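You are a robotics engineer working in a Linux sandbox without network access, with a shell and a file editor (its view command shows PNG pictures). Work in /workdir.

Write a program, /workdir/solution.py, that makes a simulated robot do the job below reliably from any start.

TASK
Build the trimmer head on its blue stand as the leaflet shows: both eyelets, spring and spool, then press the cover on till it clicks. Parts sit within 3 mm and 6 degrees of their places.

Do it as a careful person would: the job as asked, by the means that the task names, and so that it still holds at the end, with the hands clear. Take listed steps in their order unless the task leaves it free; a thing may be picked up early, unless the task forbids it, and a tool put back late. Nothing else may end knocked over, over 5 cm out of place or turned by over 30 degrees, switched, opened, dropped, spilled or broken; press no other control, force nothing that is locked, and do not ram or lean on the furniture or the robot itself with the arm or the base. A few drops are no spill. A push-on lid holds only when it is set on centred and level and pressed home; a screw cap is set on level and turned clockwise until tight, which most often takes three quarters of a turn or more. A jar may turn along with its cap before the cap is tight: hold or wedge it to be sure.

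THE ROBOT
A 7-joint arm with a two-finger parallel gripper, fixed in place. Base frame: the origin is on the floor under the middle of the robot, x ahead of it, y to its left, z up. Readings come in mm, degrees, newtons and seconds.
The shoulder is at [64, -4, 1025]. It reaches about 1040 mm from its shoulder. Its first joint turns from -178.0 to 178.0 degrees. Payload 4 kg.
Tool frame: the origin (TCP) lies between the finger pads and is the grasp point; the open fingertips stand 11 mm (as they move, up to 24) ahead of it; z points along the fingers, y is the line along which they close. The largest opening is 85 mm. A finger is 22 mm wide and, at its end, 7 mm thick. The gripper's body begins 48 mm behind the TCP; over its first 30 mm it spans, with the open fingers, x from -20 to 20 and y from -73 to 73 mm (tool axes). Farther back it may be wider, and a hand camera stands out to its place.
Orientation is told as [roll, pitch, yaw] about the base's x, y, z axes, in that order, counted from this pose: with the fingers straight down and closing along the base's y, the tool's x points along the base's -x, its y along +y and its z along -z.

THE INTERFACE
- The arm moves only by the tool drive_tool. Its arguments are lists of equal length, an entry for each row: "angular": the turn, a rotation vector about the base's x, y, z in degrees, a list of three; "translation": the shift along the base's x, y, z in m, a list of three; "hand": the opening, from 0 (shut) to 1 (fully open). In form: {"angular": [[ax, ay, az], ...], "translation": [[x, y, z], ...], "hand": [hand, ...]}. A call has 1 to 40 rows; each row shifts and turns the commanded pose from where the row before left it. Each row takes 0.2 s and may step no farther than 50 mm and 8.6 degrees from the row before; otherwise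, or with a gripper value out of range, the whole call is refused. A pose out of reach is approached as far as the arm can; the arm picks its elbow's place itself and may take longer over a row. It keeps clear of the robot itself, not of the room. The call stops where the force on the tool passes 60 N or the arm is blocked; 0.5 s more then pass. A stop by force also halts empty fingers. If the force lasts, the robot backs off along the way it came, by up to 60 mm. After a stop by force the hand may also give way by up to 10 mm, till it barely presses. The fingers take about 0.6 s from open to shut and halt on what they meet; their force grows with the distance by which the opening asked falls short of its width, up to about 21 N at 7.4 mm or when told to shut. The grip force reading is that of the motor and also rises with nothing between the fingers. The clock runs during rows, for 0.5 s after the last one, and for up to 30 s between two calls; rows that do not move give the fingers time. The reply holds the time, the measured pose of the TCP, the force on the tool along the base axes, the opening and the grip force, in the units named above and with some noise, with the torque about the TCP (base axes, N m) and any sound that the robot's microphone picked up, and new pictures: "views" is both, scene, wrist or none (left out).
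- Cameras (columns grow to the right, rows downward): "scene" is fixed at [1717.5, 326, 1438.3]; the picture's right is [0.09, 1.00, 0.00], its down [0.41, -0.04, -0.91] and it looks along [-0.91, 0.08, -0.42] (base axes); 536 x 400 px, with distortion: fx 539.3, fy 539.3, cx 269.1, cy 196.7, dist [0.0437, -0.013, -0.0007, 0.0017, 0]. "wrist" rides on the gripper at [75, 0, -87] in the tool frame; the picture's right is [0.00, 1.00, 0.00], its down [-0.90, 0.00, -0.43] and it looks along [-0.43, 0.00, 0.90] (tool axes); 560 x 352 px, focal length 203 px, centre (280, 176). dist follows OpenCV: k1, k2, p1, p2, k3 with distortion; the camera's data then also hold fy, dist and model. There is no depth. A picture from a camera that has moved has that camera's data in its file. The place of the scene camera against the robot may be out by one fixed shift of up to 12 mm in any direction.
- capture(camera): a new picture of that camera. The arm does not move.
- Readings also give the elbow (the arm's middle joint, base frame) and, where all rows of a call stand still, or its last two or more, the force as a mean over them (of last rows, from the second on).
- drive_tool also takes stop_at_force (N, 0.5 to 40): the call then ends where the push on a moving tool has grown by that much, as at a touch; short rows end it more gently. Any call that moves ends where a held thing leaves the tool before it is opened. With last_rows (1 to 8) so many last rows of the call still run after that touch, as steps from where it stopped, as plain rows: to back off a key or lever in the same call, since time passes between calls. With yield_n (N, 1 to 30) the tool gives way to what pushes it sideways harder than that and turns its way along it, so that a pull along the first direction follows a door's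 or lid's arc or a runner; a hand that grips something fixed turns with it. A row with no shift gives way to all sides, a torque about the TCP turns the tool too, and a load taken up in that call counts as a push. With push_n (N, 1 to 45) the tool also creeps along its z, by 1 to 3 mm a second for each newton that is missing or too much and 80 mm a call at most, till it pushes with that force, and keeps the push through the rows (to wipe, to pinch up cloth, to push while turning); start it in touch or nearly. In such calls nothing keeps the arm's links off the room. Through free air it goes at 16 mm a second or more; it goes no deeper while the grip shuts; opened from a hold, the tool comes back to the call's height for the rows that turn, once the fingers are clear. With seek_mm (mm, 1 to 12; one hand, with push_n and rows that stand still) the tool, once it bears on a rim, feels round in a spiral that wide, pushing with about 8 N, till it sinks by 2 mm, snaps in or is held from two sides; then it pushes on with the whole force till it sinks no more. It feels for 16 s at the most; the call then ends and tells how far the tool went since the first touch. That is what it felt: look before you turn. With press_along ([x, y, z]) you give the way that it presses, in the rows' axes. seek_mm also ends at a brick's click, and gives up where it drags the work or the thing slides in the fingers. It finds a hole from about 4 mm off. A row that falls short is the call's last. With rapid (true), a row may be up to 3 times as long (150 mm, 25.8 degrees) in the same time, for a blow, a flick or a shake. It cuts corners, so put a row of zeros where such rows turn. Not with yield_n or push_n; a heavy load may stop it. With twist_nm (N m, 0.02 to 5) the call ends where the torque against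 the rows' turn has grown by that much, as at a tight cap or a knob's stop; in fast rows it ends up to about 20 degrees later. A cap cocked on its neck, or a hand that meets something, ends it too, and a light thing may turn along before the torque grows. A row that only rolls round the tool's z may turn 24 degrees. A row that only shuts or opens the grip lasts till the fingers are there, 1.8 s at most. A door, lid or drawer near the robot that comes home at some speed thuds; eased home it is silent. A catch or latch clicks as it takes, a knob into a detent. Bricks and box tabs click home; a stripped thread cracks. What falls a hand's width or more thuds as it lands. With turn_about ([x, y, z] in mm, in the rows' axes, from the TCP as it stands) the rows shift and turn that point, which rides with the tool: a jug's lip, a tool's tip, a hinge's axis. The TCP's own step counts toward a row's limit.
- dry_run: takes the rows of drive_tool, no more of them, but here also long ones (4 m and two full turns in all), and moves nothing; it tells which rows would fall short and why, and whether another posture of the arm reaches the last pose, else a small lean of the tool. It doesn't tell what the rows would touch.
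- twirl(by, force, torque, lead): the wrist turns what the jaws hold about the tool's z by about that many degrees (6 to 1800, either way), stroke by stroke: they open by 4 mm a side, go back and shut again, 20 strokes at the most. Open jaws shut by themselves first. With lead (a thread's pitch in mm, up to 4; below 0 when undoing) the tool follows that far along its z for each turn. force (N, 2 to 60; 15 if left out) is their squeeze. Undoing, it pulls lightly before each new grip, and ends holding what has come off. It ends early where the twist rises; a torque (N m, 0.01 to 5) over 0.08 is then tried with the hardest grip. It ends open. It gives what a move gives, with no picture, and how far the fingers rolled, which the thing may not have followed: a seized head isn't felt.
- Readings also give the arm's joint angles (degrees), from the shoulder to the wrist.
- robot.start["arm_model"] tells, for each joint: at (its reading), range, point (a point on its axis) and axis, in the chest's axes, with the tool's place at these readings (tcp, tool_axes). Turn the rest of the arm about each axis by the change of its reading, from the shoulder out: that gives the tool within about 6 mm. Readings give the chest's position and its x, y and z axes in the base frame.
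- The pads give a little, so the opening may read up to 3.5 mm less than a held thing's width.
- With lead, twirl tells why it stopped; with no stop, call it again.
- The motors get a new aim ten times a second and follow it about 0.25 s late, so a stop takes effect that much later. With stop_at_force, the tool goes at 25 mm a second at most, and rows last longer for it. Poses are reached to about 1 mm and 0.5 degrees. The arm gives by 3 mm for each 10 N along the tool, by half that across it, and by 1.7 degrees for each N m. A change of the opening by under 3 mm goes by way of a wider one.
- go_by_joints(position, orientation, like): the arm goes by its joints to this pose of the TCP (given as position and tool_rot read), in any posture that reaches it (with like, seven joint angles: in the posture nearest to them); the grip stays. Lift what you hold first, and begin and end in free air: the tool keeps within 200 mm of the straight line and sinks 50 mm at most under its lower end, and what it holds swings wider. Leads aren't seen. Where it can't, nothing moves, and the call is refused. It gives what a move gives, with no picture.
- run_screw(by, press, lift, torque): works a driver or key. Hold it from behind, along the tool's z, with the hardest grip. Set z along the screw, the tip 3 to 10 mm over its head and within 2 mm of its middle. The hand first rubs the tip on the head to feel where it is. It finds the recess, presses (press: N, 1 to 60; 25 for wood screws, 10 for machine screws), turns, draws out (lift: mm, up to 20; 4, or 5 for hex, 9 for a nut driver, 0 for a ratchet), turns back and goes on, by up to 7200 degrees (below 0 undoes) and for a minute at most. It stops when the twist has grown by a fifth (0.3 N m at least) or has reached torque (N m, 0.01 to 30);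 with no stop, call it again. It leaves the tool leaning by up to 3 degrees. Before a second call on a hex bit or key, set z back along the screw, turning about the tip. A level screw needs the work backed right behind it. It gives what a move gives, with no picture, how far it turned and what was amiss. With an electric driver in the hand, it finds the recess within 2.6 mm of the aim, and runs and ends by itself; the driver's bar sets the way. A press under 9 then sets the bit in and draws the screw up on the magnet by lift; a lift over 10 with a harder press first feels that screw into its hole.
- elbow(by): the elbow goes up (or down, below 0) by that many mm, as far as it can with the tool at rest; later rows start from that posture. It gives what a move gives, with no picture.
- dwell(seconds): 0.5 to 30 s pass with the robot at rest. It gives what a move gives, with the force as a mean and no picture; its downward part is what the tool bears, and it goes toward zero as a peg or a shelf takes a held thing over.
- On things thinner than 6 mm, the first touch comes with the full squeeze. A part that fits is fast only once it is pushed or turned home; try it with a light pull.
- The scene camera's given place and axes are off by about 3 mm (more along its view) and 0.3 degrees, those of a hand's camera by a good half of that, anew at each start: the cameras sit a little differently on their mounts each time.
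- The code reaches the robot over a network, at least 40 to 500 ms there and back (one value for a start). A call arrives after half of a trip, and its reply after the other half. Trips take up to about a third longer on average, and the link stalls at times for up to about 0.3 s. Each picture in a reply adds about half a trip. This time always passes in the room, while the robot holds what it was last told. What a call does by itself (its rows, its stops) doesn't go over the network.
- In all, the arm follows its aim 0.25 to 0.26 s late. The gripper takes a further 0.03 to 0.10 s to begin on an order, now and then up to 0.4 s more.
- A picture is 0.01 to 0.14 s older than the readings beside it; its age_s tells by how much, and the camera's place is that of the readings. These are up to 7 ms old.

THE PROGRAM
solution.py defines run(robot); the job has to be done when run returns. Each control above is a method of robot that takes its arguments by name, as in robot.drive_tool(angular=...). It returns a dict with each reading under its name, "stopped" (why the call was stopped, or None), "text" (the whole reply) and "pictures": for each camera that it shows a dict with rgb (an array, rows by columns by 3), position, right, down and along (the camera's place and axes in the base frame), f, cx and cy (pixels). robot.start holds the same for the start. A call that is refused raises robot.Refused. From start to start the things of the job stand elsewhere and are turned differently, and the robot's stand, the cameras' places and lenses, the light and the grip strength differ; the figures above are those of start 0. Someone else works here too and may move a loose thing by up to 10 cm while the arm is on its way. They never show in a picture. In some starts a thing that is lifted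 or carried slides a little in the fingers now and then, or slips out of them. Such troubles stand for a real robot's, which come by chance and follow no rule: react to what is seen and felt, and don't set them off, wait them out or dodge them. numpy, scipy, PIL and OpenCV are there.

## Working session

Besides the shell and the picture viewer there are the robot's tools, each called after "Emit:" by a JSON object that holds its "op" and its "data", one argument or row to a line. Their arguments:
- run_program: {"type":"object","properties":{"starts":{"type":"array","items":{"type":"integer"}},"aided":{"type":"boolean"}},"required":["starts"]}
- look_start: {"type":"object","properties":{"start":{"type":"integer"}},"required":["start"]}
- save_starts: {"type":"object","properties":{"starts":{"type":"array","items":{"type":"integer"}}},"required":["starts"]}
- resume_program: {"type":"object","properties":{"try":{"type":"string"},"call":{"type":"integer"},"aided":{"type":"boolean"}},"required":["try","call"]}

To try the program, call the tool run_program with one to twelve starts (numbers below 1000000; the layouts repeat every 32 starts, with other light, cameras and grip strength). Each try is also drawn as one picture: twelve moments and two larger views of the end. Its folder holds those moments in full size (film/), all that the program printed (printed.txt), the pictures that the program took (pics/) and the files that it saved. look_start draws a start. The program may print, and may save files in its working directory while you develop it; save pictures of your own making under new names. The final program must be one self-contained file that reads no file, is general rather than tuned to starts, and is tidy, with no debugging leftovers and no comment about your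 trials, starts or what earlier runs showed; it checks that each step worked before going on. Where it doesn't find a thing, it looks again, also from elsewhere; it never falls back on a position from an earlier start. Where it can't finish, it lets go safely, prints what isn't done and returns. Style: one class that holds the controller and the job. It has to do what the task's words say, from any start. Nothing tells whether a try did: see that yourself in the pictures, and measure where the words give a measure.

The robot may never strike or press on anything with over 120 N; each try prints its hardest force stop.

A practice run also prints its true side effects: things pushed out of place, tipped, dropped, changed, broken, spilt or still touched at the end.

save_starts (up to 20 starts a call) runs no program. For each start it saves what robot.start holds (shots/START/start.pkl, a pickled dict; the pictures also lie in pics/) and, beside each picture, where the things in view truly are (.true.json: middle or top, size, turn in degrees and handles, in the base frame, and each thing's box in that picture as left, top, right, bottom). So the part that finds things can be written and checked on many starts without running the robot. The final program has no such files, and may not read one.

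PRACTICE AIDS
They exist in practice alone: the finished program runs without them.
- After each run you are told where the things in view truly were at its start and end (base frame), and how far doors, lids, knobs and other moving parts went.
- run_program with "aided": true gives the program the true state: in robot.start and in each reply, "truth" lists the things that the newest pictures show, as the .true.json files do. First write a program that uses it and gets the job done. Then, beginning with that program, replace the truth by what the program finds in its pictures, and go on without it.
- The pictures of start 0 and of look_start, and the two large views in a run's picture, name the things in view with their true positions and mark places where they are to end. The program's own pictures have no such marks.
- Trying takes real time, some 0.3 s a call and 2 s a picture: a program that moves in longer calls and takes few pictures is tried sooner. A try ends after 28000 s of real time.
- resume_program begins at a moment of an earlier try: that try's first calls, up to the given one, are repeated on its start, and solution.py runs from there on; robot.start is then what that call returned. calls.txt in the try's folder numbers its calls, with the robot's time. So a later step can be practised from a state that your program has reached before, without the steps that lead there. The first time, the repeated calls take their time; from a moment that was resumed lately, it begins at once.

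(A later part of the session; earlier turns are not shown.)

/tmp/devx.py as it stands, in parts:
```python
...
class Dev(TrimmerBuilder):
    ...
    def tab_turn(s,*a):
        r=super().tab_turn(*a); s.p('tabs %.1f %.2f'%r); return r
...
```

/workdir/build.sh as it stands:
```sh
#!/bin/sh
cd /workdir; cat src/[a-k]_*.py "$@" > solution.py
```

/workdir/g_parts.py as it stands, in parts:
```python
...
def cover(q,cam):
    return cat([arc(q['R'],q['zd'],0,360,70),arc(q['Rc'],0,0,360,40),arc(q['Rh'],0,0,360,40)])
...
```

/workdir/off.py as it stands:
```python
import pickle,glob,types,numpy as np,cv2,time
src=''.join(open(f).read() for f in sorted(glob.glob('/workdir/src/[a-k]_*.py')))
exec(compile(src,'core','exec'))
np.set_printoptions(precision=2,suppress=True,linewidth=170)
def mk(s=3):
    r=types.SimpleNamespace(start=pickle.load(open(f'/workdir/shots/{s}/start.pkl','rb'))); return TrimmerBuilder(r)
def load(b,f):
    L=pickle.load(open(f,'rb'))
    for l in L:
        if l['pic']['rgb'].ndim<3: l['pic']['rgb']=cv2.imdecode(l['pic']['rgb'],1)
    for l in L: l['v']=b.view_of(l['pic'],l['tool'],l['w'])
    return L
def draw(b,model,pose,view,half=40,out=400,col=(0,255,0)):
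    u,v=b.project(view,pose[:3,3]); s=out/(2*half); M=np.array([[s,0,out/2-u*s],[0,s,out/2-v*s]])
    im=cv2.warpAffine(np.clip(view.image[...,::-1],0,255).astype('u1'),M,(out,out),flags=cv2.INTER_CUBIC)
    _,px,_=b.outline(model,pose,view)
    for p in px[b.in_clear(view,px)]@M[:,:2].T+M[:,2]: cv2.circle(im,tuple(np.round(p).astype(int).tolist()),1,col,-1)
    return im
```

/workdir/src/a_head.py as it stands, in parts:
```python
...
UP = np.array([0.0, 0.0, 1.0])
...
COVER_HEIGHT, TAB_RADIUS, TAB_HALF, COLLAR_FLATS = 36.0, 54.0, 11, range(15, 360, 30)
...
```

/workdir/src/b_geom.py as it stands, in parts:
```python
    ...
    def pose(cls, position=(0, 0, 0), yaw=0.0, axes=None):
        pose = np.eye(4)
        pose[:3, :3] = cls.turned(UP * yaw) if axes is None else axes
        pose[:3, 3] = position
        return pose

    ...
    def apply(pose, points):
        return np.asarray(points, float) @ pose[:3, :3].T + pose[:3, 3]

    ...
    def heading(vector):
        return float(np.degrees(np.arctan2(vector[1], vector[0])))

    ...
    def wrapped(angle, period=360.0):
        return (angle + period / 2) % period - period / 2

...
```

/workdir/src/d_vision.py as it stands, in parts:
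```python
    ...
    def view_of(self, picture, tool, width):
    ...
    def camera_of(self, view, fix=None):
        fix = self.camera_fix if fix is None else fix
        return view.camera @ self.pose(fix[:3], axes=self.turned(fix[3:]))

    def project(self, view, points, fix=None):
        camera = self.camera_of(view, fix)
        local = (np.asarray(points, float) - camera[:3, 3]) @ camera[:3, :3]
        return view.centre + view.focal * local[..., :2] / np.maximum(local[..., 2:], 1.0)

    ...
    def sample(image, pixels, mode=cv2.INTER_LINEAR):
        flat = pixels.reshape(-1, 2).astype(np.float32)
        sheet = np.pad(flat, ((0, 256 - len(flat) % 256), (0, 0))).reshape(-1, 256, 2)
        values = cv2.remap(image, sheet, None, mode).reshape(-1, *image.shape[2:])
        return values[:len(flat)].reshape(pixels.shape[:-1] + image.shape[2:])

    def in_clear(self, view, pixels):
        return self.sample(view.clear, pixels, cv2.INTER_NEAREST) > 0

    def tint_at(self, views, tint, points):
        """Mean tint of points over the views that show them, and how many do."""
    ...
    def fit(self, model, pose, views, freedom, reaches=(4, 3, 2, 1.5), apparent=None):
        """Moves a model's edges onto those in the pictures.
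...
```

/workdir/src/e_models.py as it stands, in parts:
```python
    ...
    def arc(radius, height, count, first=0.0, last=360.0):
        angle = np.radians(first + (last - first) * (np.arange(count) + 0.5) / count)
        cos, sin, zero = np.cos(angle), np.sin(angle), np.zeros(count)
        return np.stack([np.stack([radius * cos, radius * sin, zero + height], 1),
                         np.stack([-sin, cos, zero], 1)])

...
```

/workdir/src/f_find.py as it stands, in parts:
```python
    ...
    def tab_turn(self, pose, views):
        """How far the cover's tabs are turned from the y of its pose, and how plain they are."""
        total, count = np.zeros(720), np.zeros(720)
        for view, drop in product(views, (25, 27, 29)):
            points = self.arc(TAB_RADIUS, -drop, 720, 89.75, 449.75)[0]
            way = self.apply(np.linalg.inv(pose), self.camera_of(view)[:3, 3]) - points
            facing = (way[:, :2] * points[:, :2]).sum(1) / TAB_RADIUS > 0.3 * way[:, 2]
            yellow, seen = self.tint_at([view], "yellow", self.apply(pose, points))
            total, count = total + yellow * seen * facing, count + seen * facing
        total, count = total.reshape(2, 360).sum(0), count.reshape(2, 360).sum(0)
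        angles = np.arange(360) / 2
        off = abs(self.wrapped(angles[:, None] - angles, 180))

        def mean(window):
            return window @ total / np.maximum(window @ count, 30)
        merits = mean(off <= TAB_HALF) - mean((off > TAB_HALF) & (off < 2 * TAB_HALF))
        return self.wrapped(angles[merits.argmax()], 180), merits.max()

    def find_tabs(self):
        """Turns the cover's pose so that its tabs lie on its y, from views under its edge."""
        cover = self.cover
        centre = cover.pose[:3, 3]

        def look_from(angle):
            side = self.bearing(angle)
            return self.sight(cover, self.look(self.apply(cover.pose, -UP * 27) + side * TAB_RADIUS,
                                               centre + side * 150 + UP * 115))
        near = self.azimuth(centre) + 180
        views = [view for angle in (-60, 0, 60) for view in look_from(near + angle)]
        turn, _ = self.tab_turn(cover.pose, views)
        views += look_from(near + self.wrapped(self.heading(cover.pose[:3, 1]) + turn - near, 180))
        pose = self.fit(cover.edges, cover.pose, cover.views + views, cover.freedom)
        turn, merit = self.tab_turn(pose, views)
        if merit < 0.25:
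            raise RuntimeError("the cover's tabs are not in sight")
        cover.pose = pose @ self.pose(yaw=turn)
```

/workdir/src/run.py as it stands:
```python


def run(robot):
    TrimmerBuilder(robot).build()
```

View /workdir/v/a.png

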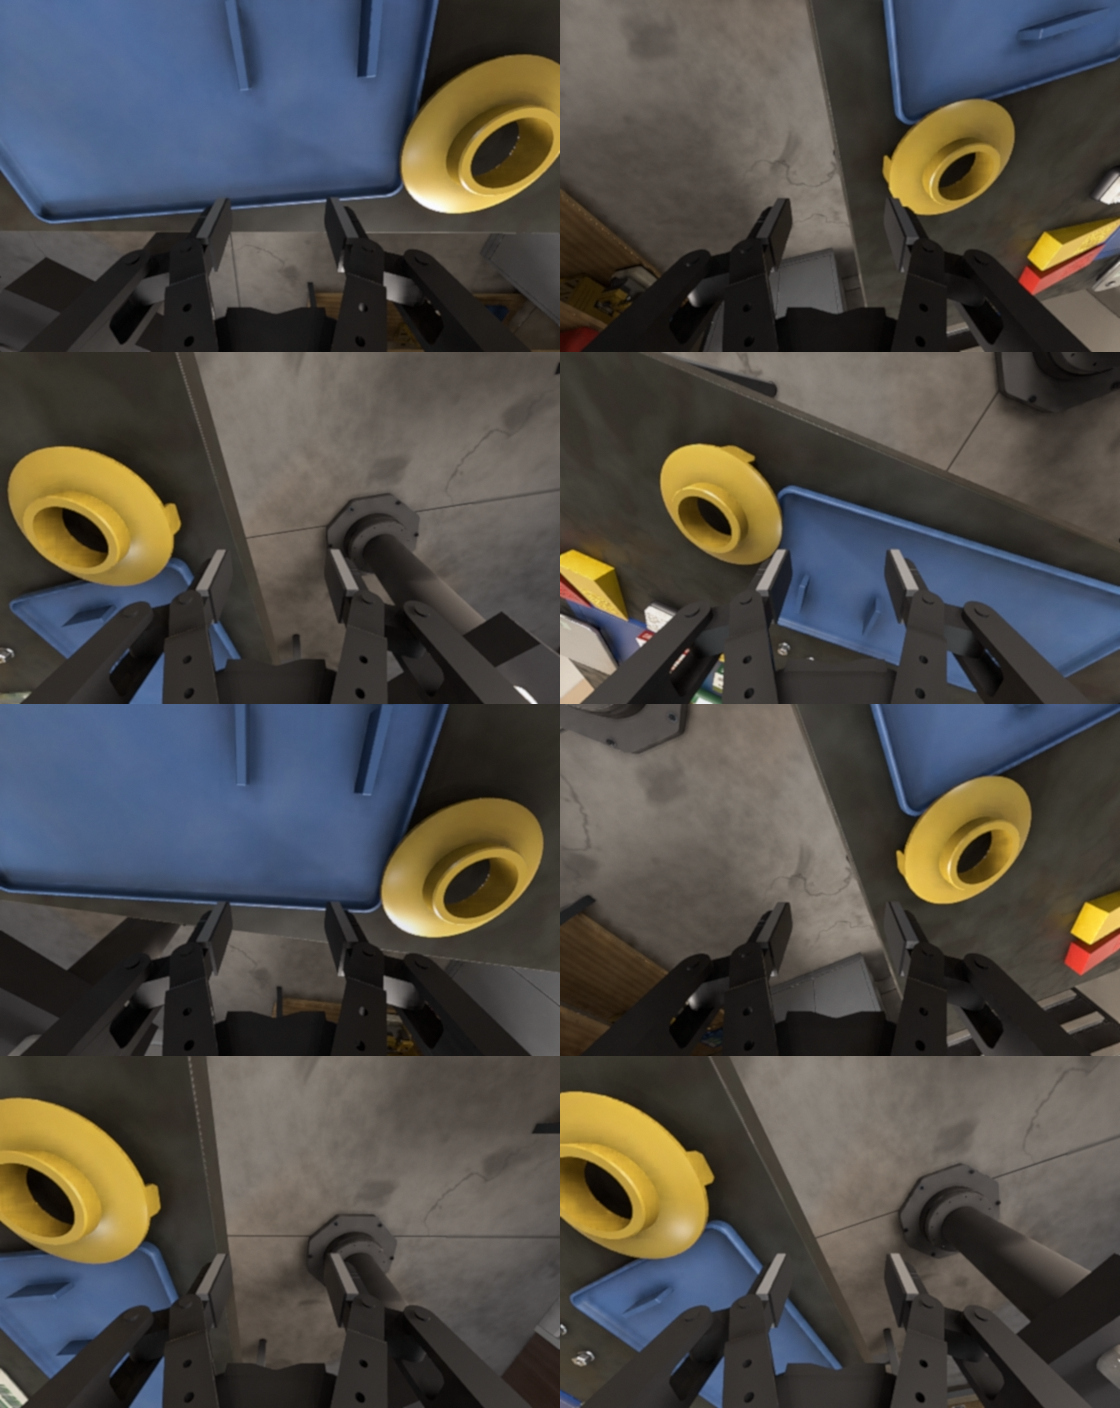

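```bash
cd /workdir && grep -h "tabs" runs/03[34]_*/trace.txt runs/025_*/trace.txt | grep -v Setback | awk '{print $NF}' | sort -n | tr '\n' ' '; cat > t12.py <<'E'
from off import *
b=mk(); L=load(b,'runs/034_start296/log.pkl')
b.camera_fix=L[72]['fix']; pose=L[72]['poses']['cover']; print(pose)
ims=[]
for k in (69,70,71,72):
    v=L[k]['v']; print(k,b.tab_turn(pose,[v]), b.camera_of(v)[:3,3]-pose[:3,3])
    half=90;out=540
    u,w=b.project(v,pose[:3,3]); s=out/(2*half); M=np.array([[s,0,out/2-u*s],[0,s,out/2-w*s]])
    im=cv2.warpAffine(np.clip(v.image[...,::-1],0,255).astype('u1'),M,(out,out),flags=cv2.INTER_CUBIC)
    for drop in (25,29):
        points=b.arc(TAB_RADIUS,-drop,120,89.75,449.75)[0]
        way=b.apply(np.linalg.inv(pose),b.camera_of(v)[:3,3])-points
        facing=(way[:,:2]*points[:,:2]).sum(1)/TAB_RADIUS>0.3*way[:,2]
        px=b.project(v,b.apply(pose,points))[facing]
        for p in px@M[:,:2].T+M[:,2]: cv2.circle(im,tuple(np.round(p).astype(int).tolist()),1,(0,0,255),-1)
    y=cv2.warpAffine((v.tints['yellow']*255).astype('u1'),M,(out,out))
    ims.append(np.vstack([im,cv2.cvtColor(y,cv2.COLOR_GRAY2BGR)]))
cv2.imwrite('v/a.png',cv2.resize(np.hstack(ims),None,fx=.7,fy=.7))
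E
python t12.py
```

```text
0.16 0.18 0.20 0.29 0.41 0.42 0.44 0.45 0.59 0.66 0.66 0.66 0.66 0.67 0.67 0.68 0.69 0.71 0.73 0.74 0.74 0.74 0.76 0.76 0.78 0.78 0.78 0.78 0.79 0.79 0.79 0.80 0.80 0.80 0.80 0.80 0.81 0.81 0.82 0.82 0.82 0.82 0.83 0.83 0.83 0.84 0.84 0.84 0.84 0.85 0.85 0.85 0.85 0.87 0.87 0.87 0.87 0.88 [[  1.    -0.     0.02 750.32]
 [ -0.     1.     0.01 -10.75]
 [ -0.02  -0.01   1.   836.74]
 [  0.     0.     0.     1.  ]]
69 (np.float64(-8.0), np.float64(0.3119037419938065)) [-70.26 129.1  117.53]
70 (np.float64(-85.0), np.float64(0.16566506063136904)) [-148.28    2.33  114.44]
71 (np.float64(-49.0), np.float64(0.19232933208267522)) [ -75.04 -131.42  115.93]
72 (np.float64(-84.0), np.float64(0.1631024271491225)) [-151.42  -12.71  116.11]
```

View /workdir/v/a.png

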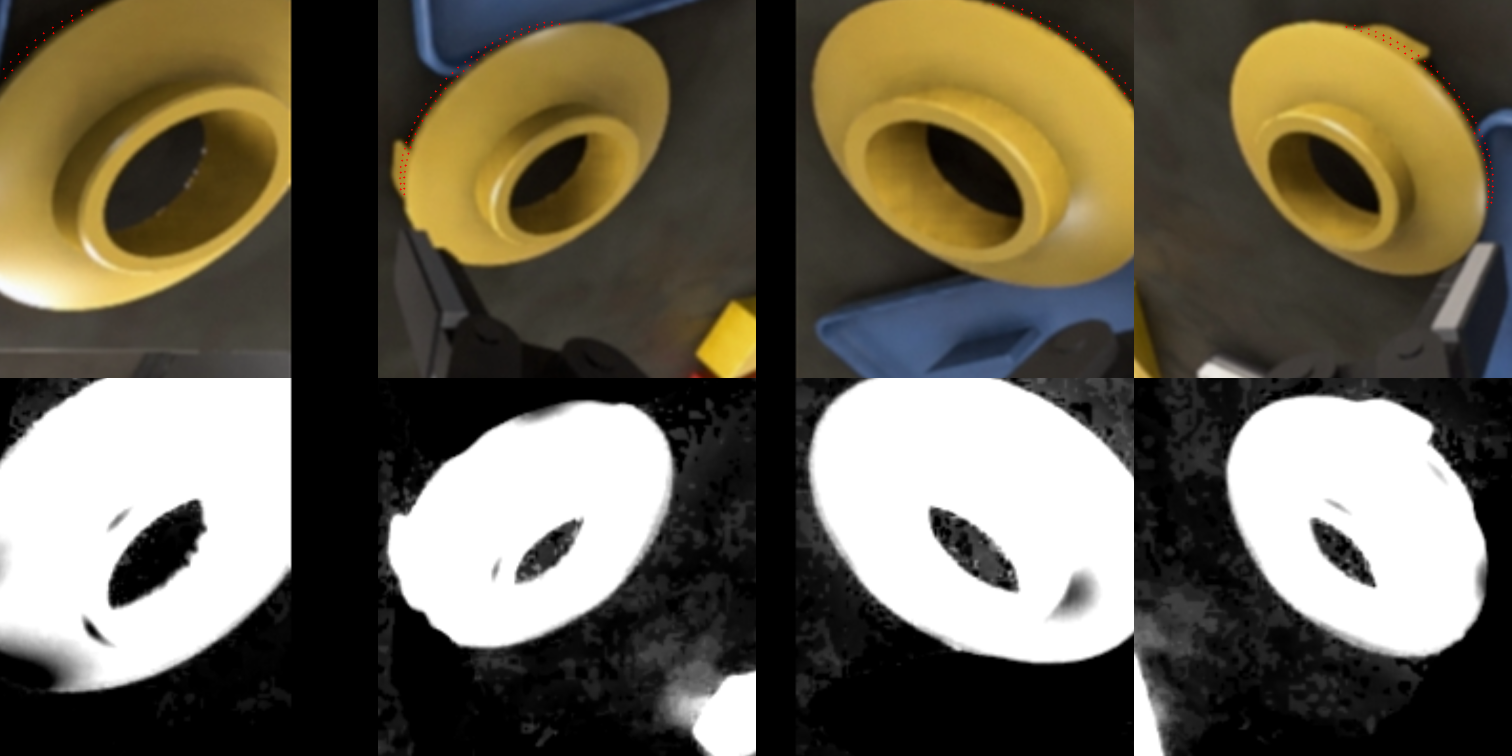

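```bash
cd /workdir && cat > t13.py <<'E'
from off import *
import os
b=mk(); D=[]
for f in sorted(glob.glob('runs/0*/log.pkl')):
    if int(f[5:8])<14: continue
    try: L=pickle.load(open(f,'rb'))
    except Exception: continue
    k=0
    while k<len(L):
        if L[k]['name'].endswith('find_tabs'):
            g=[]
            while k<len(L) and L[k]['name'].endswith('find_tabs'): g.append(L[k]); k+=1
            T=[t for l in g for t in (l['truth'] or []) if 'cover' in t['name']]
            if T and len(g)>=3 and np.ptp([t['centre'] for t in T],axis=0).max()<2: D.append((f,g,T[-1]))
        else: k+=1
print(len(D)); pickle.dump(D,open('tabs.pkl','wb'))
E
python t13.py; cat > t14.py <<'E'
from off import *
b=mk(); D=pickle.load(open('tabs.pkl','rb'))
def tab_turn(self,pose,views,drops,tint):
        total, count = np.zeros(720), np.zeros(720)
        for view, drop in product(views, drops):
            points = self.arc(TAB_RADIUS, -drop, 720, 89.75, 449.75)[0]
            way = self.apply(np.linalg.inv(pose), self.camera_of(view)[:3, 3]) - points
            facing = (way[:, :2] * points[:, :2]).sum(1) / TAB_RADIUS > 0.3 * way[:, 2]
            yellow, seen = self.tint_at([view], tint, self.apply(pose, points))
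            total, count = total + yellow * seen * facing, count + seen * facing
        total, count = total.reshape(2, 360).sum(0), count.reshape(2, 360).sum(0)
        angles = np.arange(360) / 2
        off = abs(self.wrapped(angles[:, None] - angles, 180))
        def mean(window): return window @ total / np.maximum(window @ count, 30)
        merits = mean(off <= TAB_HALF) - mean((off > TAB_HALF) & (off < 2 * TAB_HALF))
        k=merits.argmax()
        return self.wrapped(angles[k], 180), merits.max(), merits[off[k]>20].max()
R={}
for f,g,T in D:
    b.camera_fix=g[-1]['fix']; pose=g[-1]['poses']['cover']; V=[]
    for l in g:
        p=dict(l['pic']); p['rgb']=cv2.imdecode(p['rgb'],1); v=b.view_of(p,l['tool'],l['w']); V.append(v)
        r,gr,bl=np.moveaxis(v.image,2,0); c=np.minimum(r,gr)-bl
        for fl in (80,120,160): v.tints['y%d'%fl]=np.clip(c/(np.maximum(v.image.max(2),fl)+15)*4-.4,0,1)
        v.tints['abs']=np.clip(c/100,0,1)
        v.tints['half']=np.clip(c/(v.image.max(2)+60)*2.5-.1,0,1)
    pose=b.fit(b.cover.edges,pose,V,b.cover.freedom)
    for drops in ((25,27,29),(27,29,31),(28,30,32)):
        for tint in ('yellow','y80','y120','y160','abs','half'):
            a=tab_turn(b,pose,V[:3],drops,tint); t=tab_turn(b,pose,V,drops,tint)
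            R.setdefault((drops,tint),[]).append((b.wrapped(b.heading(pose[:3,0])+t[0]-T['yaw'],180),t[1],t[2],b.wrapped(b.heading(pose[:3,0])+a[0]-T['yaw'],180)))
for k,r in R.items():
    r=np.array(r); print(k,'err',np.percentile(abs(r[:,0]),[50,90,98,100]),'merit',np.percentile(r[:,1],[0,2,10,50]),'rival',np.percentile(r[:,2],[50,98,100]),'first>6:',(abs(r[:,3])>6).sum())
pickle.dump(R,open('/tmp/R.pkl','wb'))
E
time python t14.py
```

```text
133
((25, 27, 29), 'yellow') err [ 0.54 24.39 61.9  81.82] merit [0.   0.05 0.17 0.79] rival [0.14 0.41 0.47] first>6: 20
((25, 27, 29), 'y80') err [ 0.51 21.96 71.25 76.63] merit [0.   0.02 0.06 0.8 ] rival [0.08 0.28 0.31] first>6: 20
((25, 27, 29), 'y120') err [ 0.75 30.2  73.13 75.67] merit [0.   0.01 0.05 0.74] rival [0.06 0.24 0.31] first>6: 20
((25, 27, 29), 'y160') err [ 0.82 59.71 77.89 84.46] merit [0.   0.   0.03 0.73] rival [0.05 0.22 0.28] first>6: 23
((25, 27, 29), 'abs') err [ 0.57 23.17 53.23 80.13] merit [0.   0.01 0.04 0.46] rival [0.05 0.15 0.25] first>6: 20
((25, 27, 29), 'half') err [ 0.57 11.6  51.04 81.63] merit [0.   0.02 0.07 0.54] rival [0.07 0.22 0.26] first>6: 19
((27, 29, 31), 'yellow') err [ 0.5   9.43 52.73 89.51] merit [0.   0.02 0.06 0.85] rival [0.08 0.4  0.4 ] first>6: 18
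((27, 29, 31), 'y80') err [ 0.51  9.43 62.65 89.51] merit [0.   0.   0.01 0.84] rival [0.02 0.25 0.34] first>6: 20
((27, 29, 31), 'y120') err [ 0.6  20.82 65.29 89.51] merit [0.   0.   0.01 0.82] rival [0.01 0.24 0.34] first>6: 20
((27, 29, 31), 'y160') err [ 0.6  20.85 63.9  88.99] merit [0.   0.   0.   0.73] rival [0.   0.21 0.33] first>6: 21
((27, 29, 31), 'abs') err [ 0.57 14.76 40.88 68.37] merit [0.   0.01 0.01 0.47] rival [0.02 0.12 0.24] first>6: 19
((27, 29, 31), 'half') err [ 0.54  9.26 54.47 89.51] merit [0.   0.01 0.02 0.58] rival [0.03 0.19 0.22] first>6: 16
((28, 30, 32), 'yellow') err [ 0.5   9.09 52.77 89.51] merit [0.   0.01 0.05 0.85] rival [0.06 0.37 0.42] first>6: 16
((28, 30, 32), 'y80') err [ 0.51  8.89 64.06 88.99] merit [0.   0.   0.   0.84] rival [0.01 0.24 0.31] first>6: 20
((28, 30, 32), 'y120') err [ 0.58 20.52 65.07 88.99] merit [0.   0.   0.   0.83] rival [0.   0.23 0.29] first>6: 20
((28, 30, 32), 'y160') err [ 0.6  46.09 72.33 86.5 ] merit [0.   0.   0.   0.72] rival [0.   0.19 0.25] first>6: 21
((28, 30, 32), 'abs') err [ 0.56 13.56 53.62 67.37] merit [0.   0.01 0.01 0.46] rival [0.02 0.12 0.21] first>6: 19
((28, 30, 32), 'half') err [ 0.5   8.91 41.07 67.37] merit [0.   0.   0.02 0.58] rival [0.02 0.17 0.21] first>6: 15
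real	2m9.661s
user	2m8.127s
sys	0m1.684s
```

```bash
cd /workdir && python - <<'E'
import pickle,numpy as np
np.set_printoptions(precision=2,suppress=True,linewidth=170)
D=pickle.load(open('tabs.pkl','rb')); R=pickle.load(open('/tmp/R.pkl','rb'))
A=np.array(R[((25,27,29),'yellow')]); B=np.array(R[((27,29,31),'yellow')]); C=np.array(R[((27,29,31),'y80')]); E=np.array(R[((27,29,31),'half')])
for i,(f,g,T) in enumerate(D):
    if A[i,1]<0.55 or abs(A[i,0])>3 or B[i,1]<0.55: print(f[5:-8],len(g),T['centre'][2],T['tilt'],A[i,:3],B[i,:3],C[i,:3],E[i,:3])
E
```

```text
014_start8 4 818.0 0 [-1.   0.4  0.1] [-1.5   0.57  0.05] [-0.5   0.79  0.04] [-0.    0.7   0.03]
017_start8 4 818.0 0 [-0.5   0.37  0.1 ] [-1.    0.56  0.05] [-0.5   0.77  0.06] [0.5  0.7  0.02]
019_start10 4 840.0 43 [8.07 0.56 0.19] [9.57 0.56 0.06] [9.57 0.67 0.06] [9.07 0.49 0.05]
019_start15 4 821.0 7 [1.78 0.27 0.11] [1.28 0.27 0.08] [2.78 0.11 0.04] [1.28 0.14 0.04]
019_start15 4 821.0 7 [2.25 0.25 0.13] [1.25 0.25 0.08] [3.25 0.07 0.04] [1.25 0.13 0.04]
019_start15 4 821.0 7 [2.42 0.27 0.12] [0.92 0.26 0.08] [2.92 0.08 0.04] [1.42 0.13 0.04]
019_start15 4 821.0 7 [1.63 0.28 0.12] [1.13 0.28 0.08] [2.63 0.1  0.03] [1.13 0.14 0.03]
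019_start4 4 828.0 167 [7.26 0.09 0.08] [3.76 0.04 0.03] [66.76  0.    0.  ] [7.26 0.02 0.01]
019_start4 4 828.0 167 [80.74  0.05  0.05] [-12.26   0.04   0.03] [8.74 0.   0.  ] [21.74  0.01  0.01]
019_start4 4 828.0 167 [-24.99   0.07   0.06] [1.01 0.04 0.04] [0.01 0.   0.  ] [1.51 0.01 0.01]
019_start4 4 828.0 167 [81.82  0.07  0.07] [2.32 0.06 0.03] [3.82 0.   0.  ] [3.32 0.02 0.01]
019_start4 4 828.0 167 [-33.2    0.06   0.06] [1.8  0.03 0.02] [3.8 0.  0. ] [9.3  0.01 0.01]
019_start4 4 828.0 167 [-50.91   0.04   0.03] [-35.41   0.03   0.02] [-44.91   0.     0.  ] [-33.91   0.01   0.01]
019_start9 4 822.0 180 [-33.51   0.09   0.09] [-89.51   0.05   0.03] [-89.51   0.01   0.  ] [-89.51   0.01   0.01]
019_start9 4 822.0 180 [-33.53   0.2    0.06] [-32.03   0.07   0.03] [-33.53   0.     0.  ] [-33.53   0.03   0.01]
019_start9 4 822.0 180 [-34.08   0.15   0.07] [-31.08   0.03   0.02] [55.42  0.01  0.  ] [-34.08   0.01   0.01]
019_start9 4 822.0 180 [-33.61   0.16   0.07] [-33.61   0.04   0.02] [57.89  0.01  0.  ] [-33.61   0.02   0.01]
019_start9 4 822.0 180 [-29.67   0.15   0.06] [-30.67   0.05   0.01] [60.33  0.    0.  ] [-32.67   0.02   0.01]
019_start9 4 822.0 180 [-32.7    0.17   0.05] [-32.2    0.06   0.02] [-32.7   0.    0. ] [-32.7    0.02   0.01]
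020_start104 4 818.0 0 [-1.5   0.37  0.11] [-1.5   0.56  0.06] [-1.    0.75  0.08] [0.   0.71 0.03]
025_start202 4 818.0 0 [2.   0.47 0.13] [2.   0.63 0.1 ] [2.   0.81 0.11] [1.   0.67 0.06]
026_start9 4 819.0 1 [-1.52  0.49  0.13] [0.48 0.6  0.12] [1.48 0.78 0.04] [0.48 0.7  0.04]
026_start9 4 819.0 4 [-3.38  0.39  0.23] [-2.38  0.48  0.17] [1.62 0.71 0.05] [0.12 0.63 0.06]
028_start1 4 831.0 161 [22.03  0.06  0.  ] [16.03  0.01  0.  ] [16.03  0.    0.  ] [16.03  0.    0.  ]
028_start1 4 826.0 4 [-51.31   0.27   0.19] [-50.81   0.28   0.22] [-50.81   0.28   0.22] [-53.81   0.19   0.13]
028_start6 4 848.0 51 [-50.84   0.41   0.29] [56.16  0.35  0.34] [56.16  0.35  0.34] [55.66  0.29  0.22]
028_start6 4 830.0 30 [-6.68  0.64  0.07] [-7.18  0.69  0.07] [-5.68  0.63  0.01] [-5.68  0.39  0.04]
029_start10 4 826.0 173 [12.35  0.18  0.07] [8.85 0.11 0.05] [8.85 0.11 0.05] [8.85 0.09 0.03]
029_start10 4 830.0 162 [-22.01   0.     0.  ] [-22.01   0.     0.  ] [-22.01   0.     0.  ] [-22.01   0.     0.  ]
029_start2 4 831.0 161 [81.63  0.04  0.  ] [-61.37   0.     0.  ] [69.63  0.    0.  ] [-61.87   0.     0.  ]
029_start8 4 818.0 0 [-0.5   0.43  0.1 ] [-1.    0.6   0.03] [-0.5   0.81  0.04] [-0.    0.72  0.02]
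033_start271 4 821.0 7 [1.23 0.42 0.14] [0.73 0.42 0.12] [1.73 0.28 0.09] [1.23 0.22 0.06]
034_start296 4 818.0 0 [-2.    0.21  0.14] [-1.5   0.39  0.12] [-0.5   0.66  0.11] [-0.5   0.55  0.06]
034_start296 4 818.0 0 [-1.5   0.32  0.09] [-1.5   0.54  0.05] [-1.    0.78  0.06] [-0.5   0.64  0.03]
```

```bash
cd /workdir && cat > t15.py <<'E'
from off import *
b=mk(); D=pickle.load(open('tabs.pkl','rb')); rows=[]
for want in ('019_start15','033_start271'):
    f,g,T=[d for d in D if want in d[0]][0]; b.camera_fix=g[-1]['fix']; pose=g[-1]['poses']['cover']; ims=[]
    for l in g:
        p=dict(l['pic']); p['rgb']=cv2.imdecode(p['rgb'],1); v=b.view_of(p,l['tool'],l['w'])
        print(want,b.tab_turn(pose,[v]), b.camera_of(v)[:3,3]-pose[:3,3])
        half=90;out=380
        u,w=b.project(v,pose[:3,3]-UP*20); s=out/(2*half); M=np.array([[s,0,out/2-u*s],[0,s,out/2-w*s]])
        im=cv2.warpAffine(np.clip(v.image[...,::-1],0,255).astype('u1'),M,(out,out),flags=cv2.INTER_CUBIC)
        for drop in (25,31):
            points=b.arc(TAB_RADIUS,-drop,90,89.75,449.75)[0]
            way=b.apply(np.linalg.inv(pose),b.camera_of(v)[:3,3])-points
            facing=(way[:,:2]*points[:,:2]).sum(1)/TAB_RADIUS>0.3*way[:,2]
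            px=b.project(v,b.apply(pose,points))[facing]
            for p in px@M[:,:2].T+M[:,2]: cv2.circle(im,tuple(np.round(p).astype(int).tolist()),1,(0,0,255),-1)
        ims.append(im)
    rows.append(np.hstack(ims))
cv2.imwrite('v/a.png',np.vstack(rows))
E
python t15.py
```

```text
019_start15 (np.float64(57.0), np.float64(0.28281720099335034)) [-115.96   96.51  116.07]
019_start15 (np.float64(61.0), np.float64(0.39469907976995966)) [-138.67  -53.55  117.43]
019_start15 (np.float64(27.5), np.float64(0.25977417117820345)) [ -25.69 -146.5   115.37]
019_start15 (np.float64(57.0), np.float64(0.2889427714434171)) [-127.04   72.74  115.87]
033_start271 (np.float64(57.0), np.float64(0.45975214436591144)) [-117.44   96.53  115.54]
033_start271 (np.float64(61.0), np.float64(0.5237190553762658)) [-142.96  -51.35  113.97]
033_start271 (np.float64(-3.5), np.float64(0.2031523430867801)) [ -23.3  -147.38  115.04]
033_start271 (np.float64(57.0), np.float64(0.5022831197946318)) [-130.65   77.02  115.13]
```

View /workdir/v/a.png

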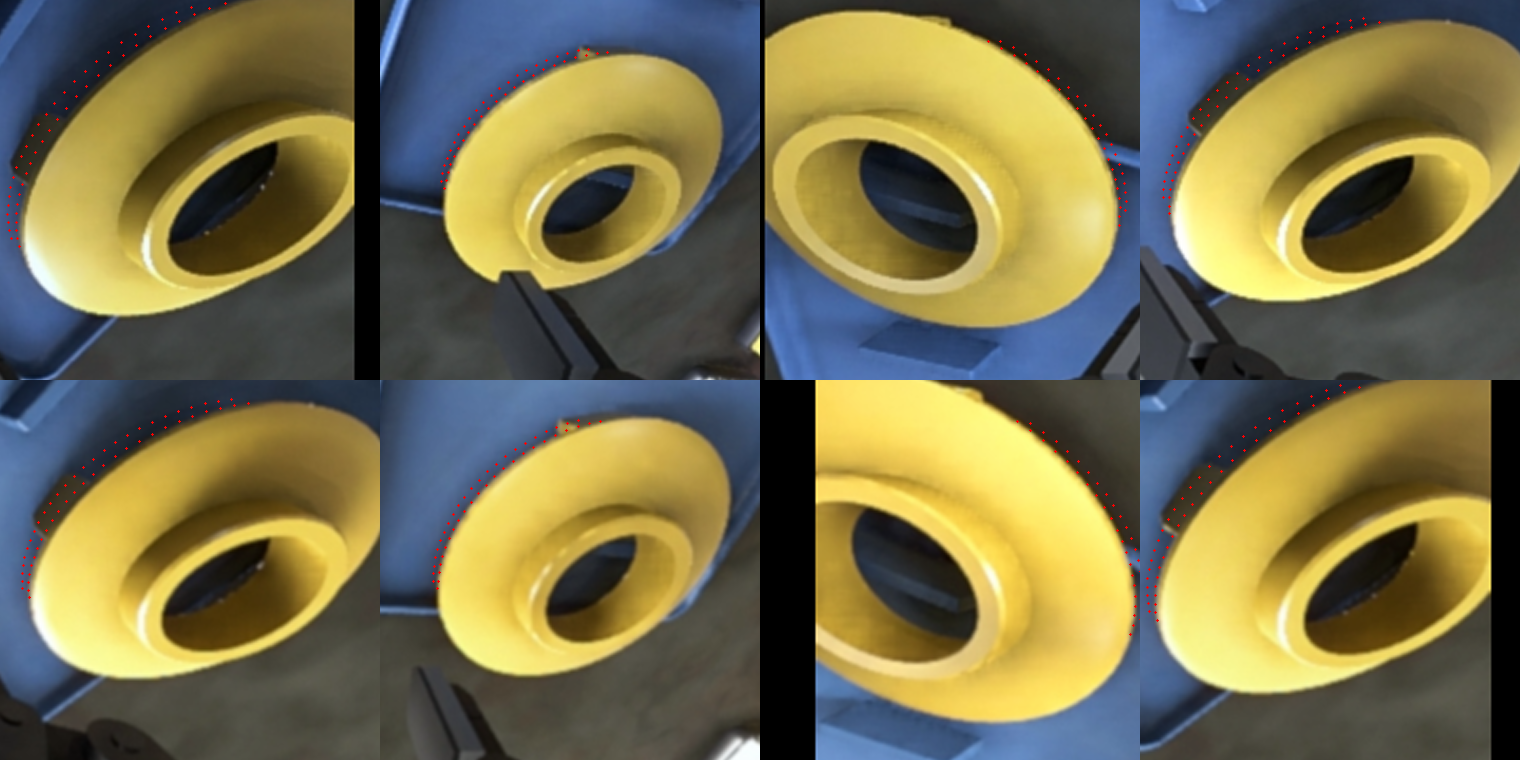

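```bash
cd /workdir && cat > t16.py <<'E'
from off import *
import os
b=mk(); D=pickle.load(open('tabs.pkl','rb'))
if not os.path.exists('/tmp/ring.pkl'):
    O=[]
    for f,g,T in D:
        b.camera_fix=g[-1]['fix']; pose=g[-1]['poses']['cover']; V=[]
        for l in g:
            p=dict(l['pic']); p['rgb']=cv2.imdecode(p['rgb'],1); V.append(b.view_of(p,l['tool'],l['w']))
        pose=b.fit(b.cover.edges,pose,V,b.cover.freedom); S=[]
        for v in V:
            s={}
            for drop in range(25,34):
                points=b.arc(TAB_RADIUS,-drop,720,89.75,449.75)[0]
                way=b.apply(np.linalg.inv(pose),b.camera_of(v)[:3,3])-points
                px=b.project(v,b.apply(pose,points))
                s[drop]=b.sample(v.image,px),b.in_clear(v,px),(way[:,:2]*points[:,:2]).sum(1)/TAB_RADIUS/way[:,2]
            S.append(s)
        O.append((f,T,b.heading(pose[:3,0]),S))
    pickle.dump(O,open('/tmp/ring.pkl','wb'))
O=pickle.load(open('/tmp/ring.pkl','rb'))
angles=np.arange(360)/2; sg=b.wrapped(angles[:,None]-angles,180); off=abs(sg)
W=[np.float32(w) for w in (off<=11,(sg>11)&(sg<22),(sg<-11)&(sg>-22))]
def tt(S,drops,fn,fac,mode):
    tot=cnt=0
    for s in S:
        for d in drops:
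            im,seen,f=s[d]; m=seen&(f>fac); tot=tot+fn(*im.T,im.max(1))*m; cnt=cnt+m
    tot,cnt=tot.reshape(2,360).sum(0),cnt.reshape(2,360).sum(0)
    mean=lambda w:w@tot/np.maximum(w@cnt,30)
    me=mean(W[0])-(mean(W[1]+W[2]) if mode==0 else np.maximum(mean(W[1]),mean(W[2])))
    k=me.argmax(); return angles[k],me[k],me[off[k]>20].max()
c=lambda x:np.clip(x,0,1)
F={'yellow':lambda r,g,bl,m:c((np.minimum(r,g)-bl)/(m+15)*4-.4),
   'y-b':lambda r,g,bl,m:c((np.minimum(r,g)-bl)/(m+15)*4-.4)-c((bl-r)/(m+15)*4-.2),
   'y-b/3':lambda r,g,bl,m:c((np.minimum(r,g)-bl)/(m+15)*4-.4)-c((bl-r)/(m+15)*4-.2)/3,
   'signed':lambda r,g,bl,m:(np.minimum(r,g)-bl)/(m+15),
   'signed50':lambda r,g,bl,m:(np.minimum(r,g)-bl)/(m+50)*1.3,
}
nat=np.array([T['tilt']<20 and '028_start1' not in f for f,T,_,_ in O]); up=np.array([T['tilt']>150 for f,T,_,_ in O])
for drops in ((27,29,31),(28,30,32)):
  for fac in (.3,.5):
    for n,fn in F.items():
        for mode in (0,1):
            r=[]
            for f,T,h,S in O:
                a,m,rv=tt(S,drops,fn,fac,mode); a3=tt(S[:3],drops,fn,fac,mode)[0]
                r.append((b.wrapped(h+a-T['yaw'],180),m,rv,b.wrapped(h+a3-T['yaw'],180)))
            r=np.array(r); q=r[nat]
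            print(drops[0],fac,n.ljust(8),mode,'err',np.percentile(abs(q[:,0]),[50,95,100]),'merit',np.percentile(q[:,1],[0,5,50]),'rival',np.percentile(q[:,2],[50,100]),'ratio %.2f'%(q[:,2]/q[:,1]).max(),'first',(abs(q[:,3])>8).sum(),'up %.2f'%r[up,1].max())
E
time python t16.py
```

```text
27 0.3 yellow   0 err [0.45 1.5  2.5 ] merit [0.25 0.45 0.86] rival [0.1  0.41] ratio 0.64 first 0 up 0.11
27 0.3 yellow   1 err [0.5  1.6  2.92] merit [0.24 0.41 0.85] rival [0.07 0.37] ratio 0.52 first 0 up 0.06
27 0.3 y-b      0 err [0.53 2.01 3.38] merit [0.38 0.61 1.52] rival [0.38 0.95] ratio 0.73 first 0 up 0.51
27 0.3 y-b      1 err [0.53 1.83 3.48] merit [0.33 0.55 1.47] rival [0.25 0.74] ratio 0.77 first 0 up 0.26
27 0.3 y-b/3    0 err [0.5  1.54 2.88] merit [0.38 0.56 1.07] rival [0.18 0.59] ratio 0.61 first 0 up 0.21
27 0.3 y-b/3    1 err [0.5  1.7  3.48] merit [0.33 0.54 1.06] rival [0.13 0.44] ratio 0.46 first 0 up 0.09
27 0.3 signed   0 err [0.53 1.89 2.88] merit [0.2  0.28 0.57] rival [0.15 0.37] ratio 0.73 first 0 up 0.20
27 0.3 signed   1 err [0.5  1.85 3.48] merit [0.18 0.27 0.56] rival [0.08 0.28] ratio 0.62 first 0 up 0.12
27 0.3 signed50 0 err [0.51 1.81 2.54] merit [0.28 0.36 0.55] rival [0.14 0.3 ] ratio 0.64 first 0 up 0.19
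27 0.3 signed50 1 err [0.5  1.67 2.92] merit [0.27 0.35 0.54] rival [0.07 0.23] ratio 0.47 first 0 up 0.09
27 0.5 yellow   0 err [0.39 1.71 2.48] merit [0.26 0.51 0.89] rival [0.08 0.44] ratio 0.74 first 1 up 0.12
27 0.5 yellow   1 err [0.48 1.58 2.92] merit [0.26 0.45 0.88] rival [0.04 0.35] ratio 0.74 first 1 up 0.08
27 0.5 y-b      0 err [0.5  1.27 4.88] merit [0.49 0.64 1.62] rival [0.43 1.33] ratio 0.98 first 2 up 1.00
27 0.5 y-b      1 err [0.49 1.7  3.98] merit [0.43 0.58 1.6 ] rival [0.18 1.2 ] ratio 0.84 first 0 up 1.00
27 0.5 y-b/3    0 err [0.45 1.46 2.88] merit [0.49 0.58 1.13] rival [0.21 0.67] ratio 0.83 first 0 up 0.33
27 0.5 y-b/3    1 err [0.44 1.57 2.98] merit [0.43 0.57 1.12] rival [0.08 0.63] ratio 0.69 first 0 up 0.33
27 0.5 signed   0 err [0.5  1.43 2.88] merit [0.24 0.29 0.6 ] rival [0.2  0.48] ratio 0.94 first 1 up 0.41
27 0.5 signed   1 err [0.5  1.82 3.48] merit [0.22 0.28 0.59] rival [0.05 0.46] ratio 0.90 first 0 up 0.41
27 0.5 signed50 0 err [ 0.5   1.24 88.42] merit [0.29 0.38 0.57] rival [0.16 0.47] ratio 0.99 first 1 up 0.38
27 0.5 signed50 1 err [ 0.5   1.96 86.25] merit [0.28 0.37 0.56] rival [0.06 0.42] ratio 0.93 first 3 up 0.35
28 0.3 yellow   0 err [0.45 1.5  2.5 ] merit [0.23 0.51 0.86] rival [0.08 0.43] ratio 0.61 first 0 up 0.12
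28 0.3 yellow   1 err [0.5  1.51 2.42] merit [0.23 0.47 0.85] rival [0.06 0.38] ratio 0.49 first 0 up 0.07
28 0.3 y-b      0 err [0.5  1.58 2.88] merit [0.48 0.65 1.55] rival [0.36 0.94] ratio 0.62 first 0 up 0.50
28 0.3 y-b      1 err [0.5  1.7  3.48] merit [0.41 0.58 1.53] rival [0.25 0.73] ratio 0.65 first 0 up 0.26
28 0.3 y-b/3    0 err [0.46 1.5  2.5 ] merit [0.48 0.59 1.09] rival [0.17 0.55] ratio 0.61 first 0 up 0.19
28 0.3 y-b/3    1 err [0.5  1.5  2.48] merit [0.41 0.55 1.08] rival [0.12 0.41] ratio 0.45 first 0 up 0.09
28 0.3 signed   0 err [0.52 1.58 2.38] merit [0.22 0.29 0.58] rival [0.16 0.37] ratio 0.67 first 0 up 0.19
28 0.3 signed   1 err [0.5  1.83 2.98] merit [0.2  0.28 0.58] rival [0.09 0.27] ratio 0.56 first 0 up 0.12
28 0.3 signed50 0 err [0.5  1.58 2.3 ] merit [0.28 0.37 0.56] rival [0.14 0.29] ratio 0.65 first 0 up 0.19
28 0.3 signed50 1 err [0.5  1.61 2.48] merit [0.28 0.35 0.56] rival [0.08 0.22] ratio 0.46 first 0 up 0.09
28 0.5 yellow   0 err [0.35 1.58 2.48] merit [0.24 0.59 0.9 ] rival [0.05 0.41] ratio 0.48 first 1 up 0.13
28 0.5 yellow   1 err [0.44 1.51 2.42] merit [0.24 0.52 0.89] rival [0.02 0.3 ] ratio 0.48 first 1 up 0.11
28 0.5 y-b      0 err [0.48 1.32 2.88] merit [0.59 0.66 1.65] rival [0.45 1.19] ratio 0.87 first 0 up 1.00
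28 0.5 y-b      1 err [0.49 1.7  3.48] merit [0.51 0.59 1.63] rival [0.17 1.17] ratio 0.86 first 0 up 1.00
28 0.5 y-b/3    0 err [0.45 1.23 2.38] merit [0.55 0.6  1.14] rival [0.21 0.59] ratio 0.70 first 0 up 0.33
28 0.5 y-b/3    1 err [0.44 1.56 2.48] merit [0.51 0.57 1.13] rival [0.08 0.59] ratio 0.60 first 0 up 0.33
28 0.5 signed   0 err [0.49 1.13 2.88] merit [0.26 0.3  0.61] rival [0.19 0.48] ratio 0.92 first 0 up 0.41
28 0.5 signed   1 err [0.5  1.82 3.48] merit [0.25 0.29 0.6 ] rival [0.05 0.47] ratio 0.96 first 0 up 0.41
28 0.5 signed50 0 err [ 0.5   1.43 87.92] merit [0.29 0.38 0.59] rival [0.17 0.47] ratio 0.97 first 3 up 0.38
28 0.5 signed50 1 err [ 0.5   1.79 88.92] merit [0.29 0.37 0.58] rival [0.06 0.41] ratio 0.89 first 3 up 0.35
real	0m59.223s
user	0m57.147s
sys	0m2.272s
```

```bash
cd /workdir && python - <<'E'
p='src/f_find.py'; s=open(p).read()
def sub(a,b):
    global s
    assert s.count(a)==1,a
    s=s.replace(a,b)
sub("product(views, (25, 27, 29))","product(views, (28, 30, 32))")
sub('''            yellow, seen = self.tint_at([view], "yellow", self.apply(pose, points))
            total, count = total + yellow * seen * facing, count + seen * facing
''','''            (yellow, seen), (blue, _) = (self.tint_at([view], tint, self.apply(pose, points))
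                                         for tint in ("yellow", "blue"))
            total, count = total + (yellow - blue / 3) * seen * facing, count + seen * facing
''')
sub('''        off = abs(self.wrapped(angles[:, None] - angles, 180))

        def mean(window):
            return window @ total / np.maximum(window @ count, 30)
        merits = mean(off <= TAB_HALF) - mean((off > TAB_HALF) & (off < 2 * TAB_HALF))
''','''        off = self.wrapped(angles[:, None] - angles, 180) / TAB_HALF

        def mean(window):
            return window @ total / np.maximum(window @ count, 30)
        merits = mean(abs(off) <= 1) \\
            - np.maximum(mean(abs(off - 1.5) < 0.5), mean(abs(off + 1.5) < 0.5))
''')
sub("self.apply(cover.pose, -UP * 27)","self.apply(cover.pose, -UP * 30)")
sub("if merit < 0.25:","if merit < 0.2:")
open(p,'w').write(s)
E
cat > t17.py <<'E'
from off import *
b=mk(); D=pickle.load(open('tabs.pkl','rb')); r=[]
for f,g,T in D[::3]+D[-4:]:
    if T['tilt']>20 or '028_start1' in f: continue
    b.camera_fix=g[-1]['fix']; pose=g[-1]['poses']['cover']; V=[]
    for l in g:
        p=dict(l['pic']); p['rgb']=cv2.imdecode(p['rgb'],1); V.append(b.view_of(p,l['tool'],l['w']))
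    pose=b.fit(b.cover.edges,pose,V,b.cover.freedom); t=b.tab_turn(pose,V)
    r.append((b.wrapped(b.heading(pose[:3,0])+t[0]-T['yaw'],180),t[1]))
r=np.array(r); print(len(r),abs(r[:,0]).max(),r[:,1].min())
E
python t17.py && cp -r src old/src7 && ./build.sh src/run.py && awk 'length>100' solution.py && python - <<'E'
import ast,re,collections
s=open('/workdir/solution.py').read(); t=ast.parse(s)
c=collections.Counter(re.findall(r'[A-Za-z_]\w*',s))
names=[n.name for n in ast.walk(t) if isinstance(n,ast.FunctionDef)]+[n.id for n in ast.walk(t) if isinstance(n,ast.Name)]+[n.attr for n in ast.walk(t) if isinstance(n,ast.Attribute) and isinstance(n.ctx,ast.Store)]
print(sorted({n for n in names if c[n]==1})); print(len(s.splitlines()), 'truth' in s, 'open(' in s)
E
```

```text
42 2.120278808704029 0.4153975098478523
['ValueError', '__init__', 'bool', 'enumerate', 'int', 'slice', 'vars']
1542 False False
```

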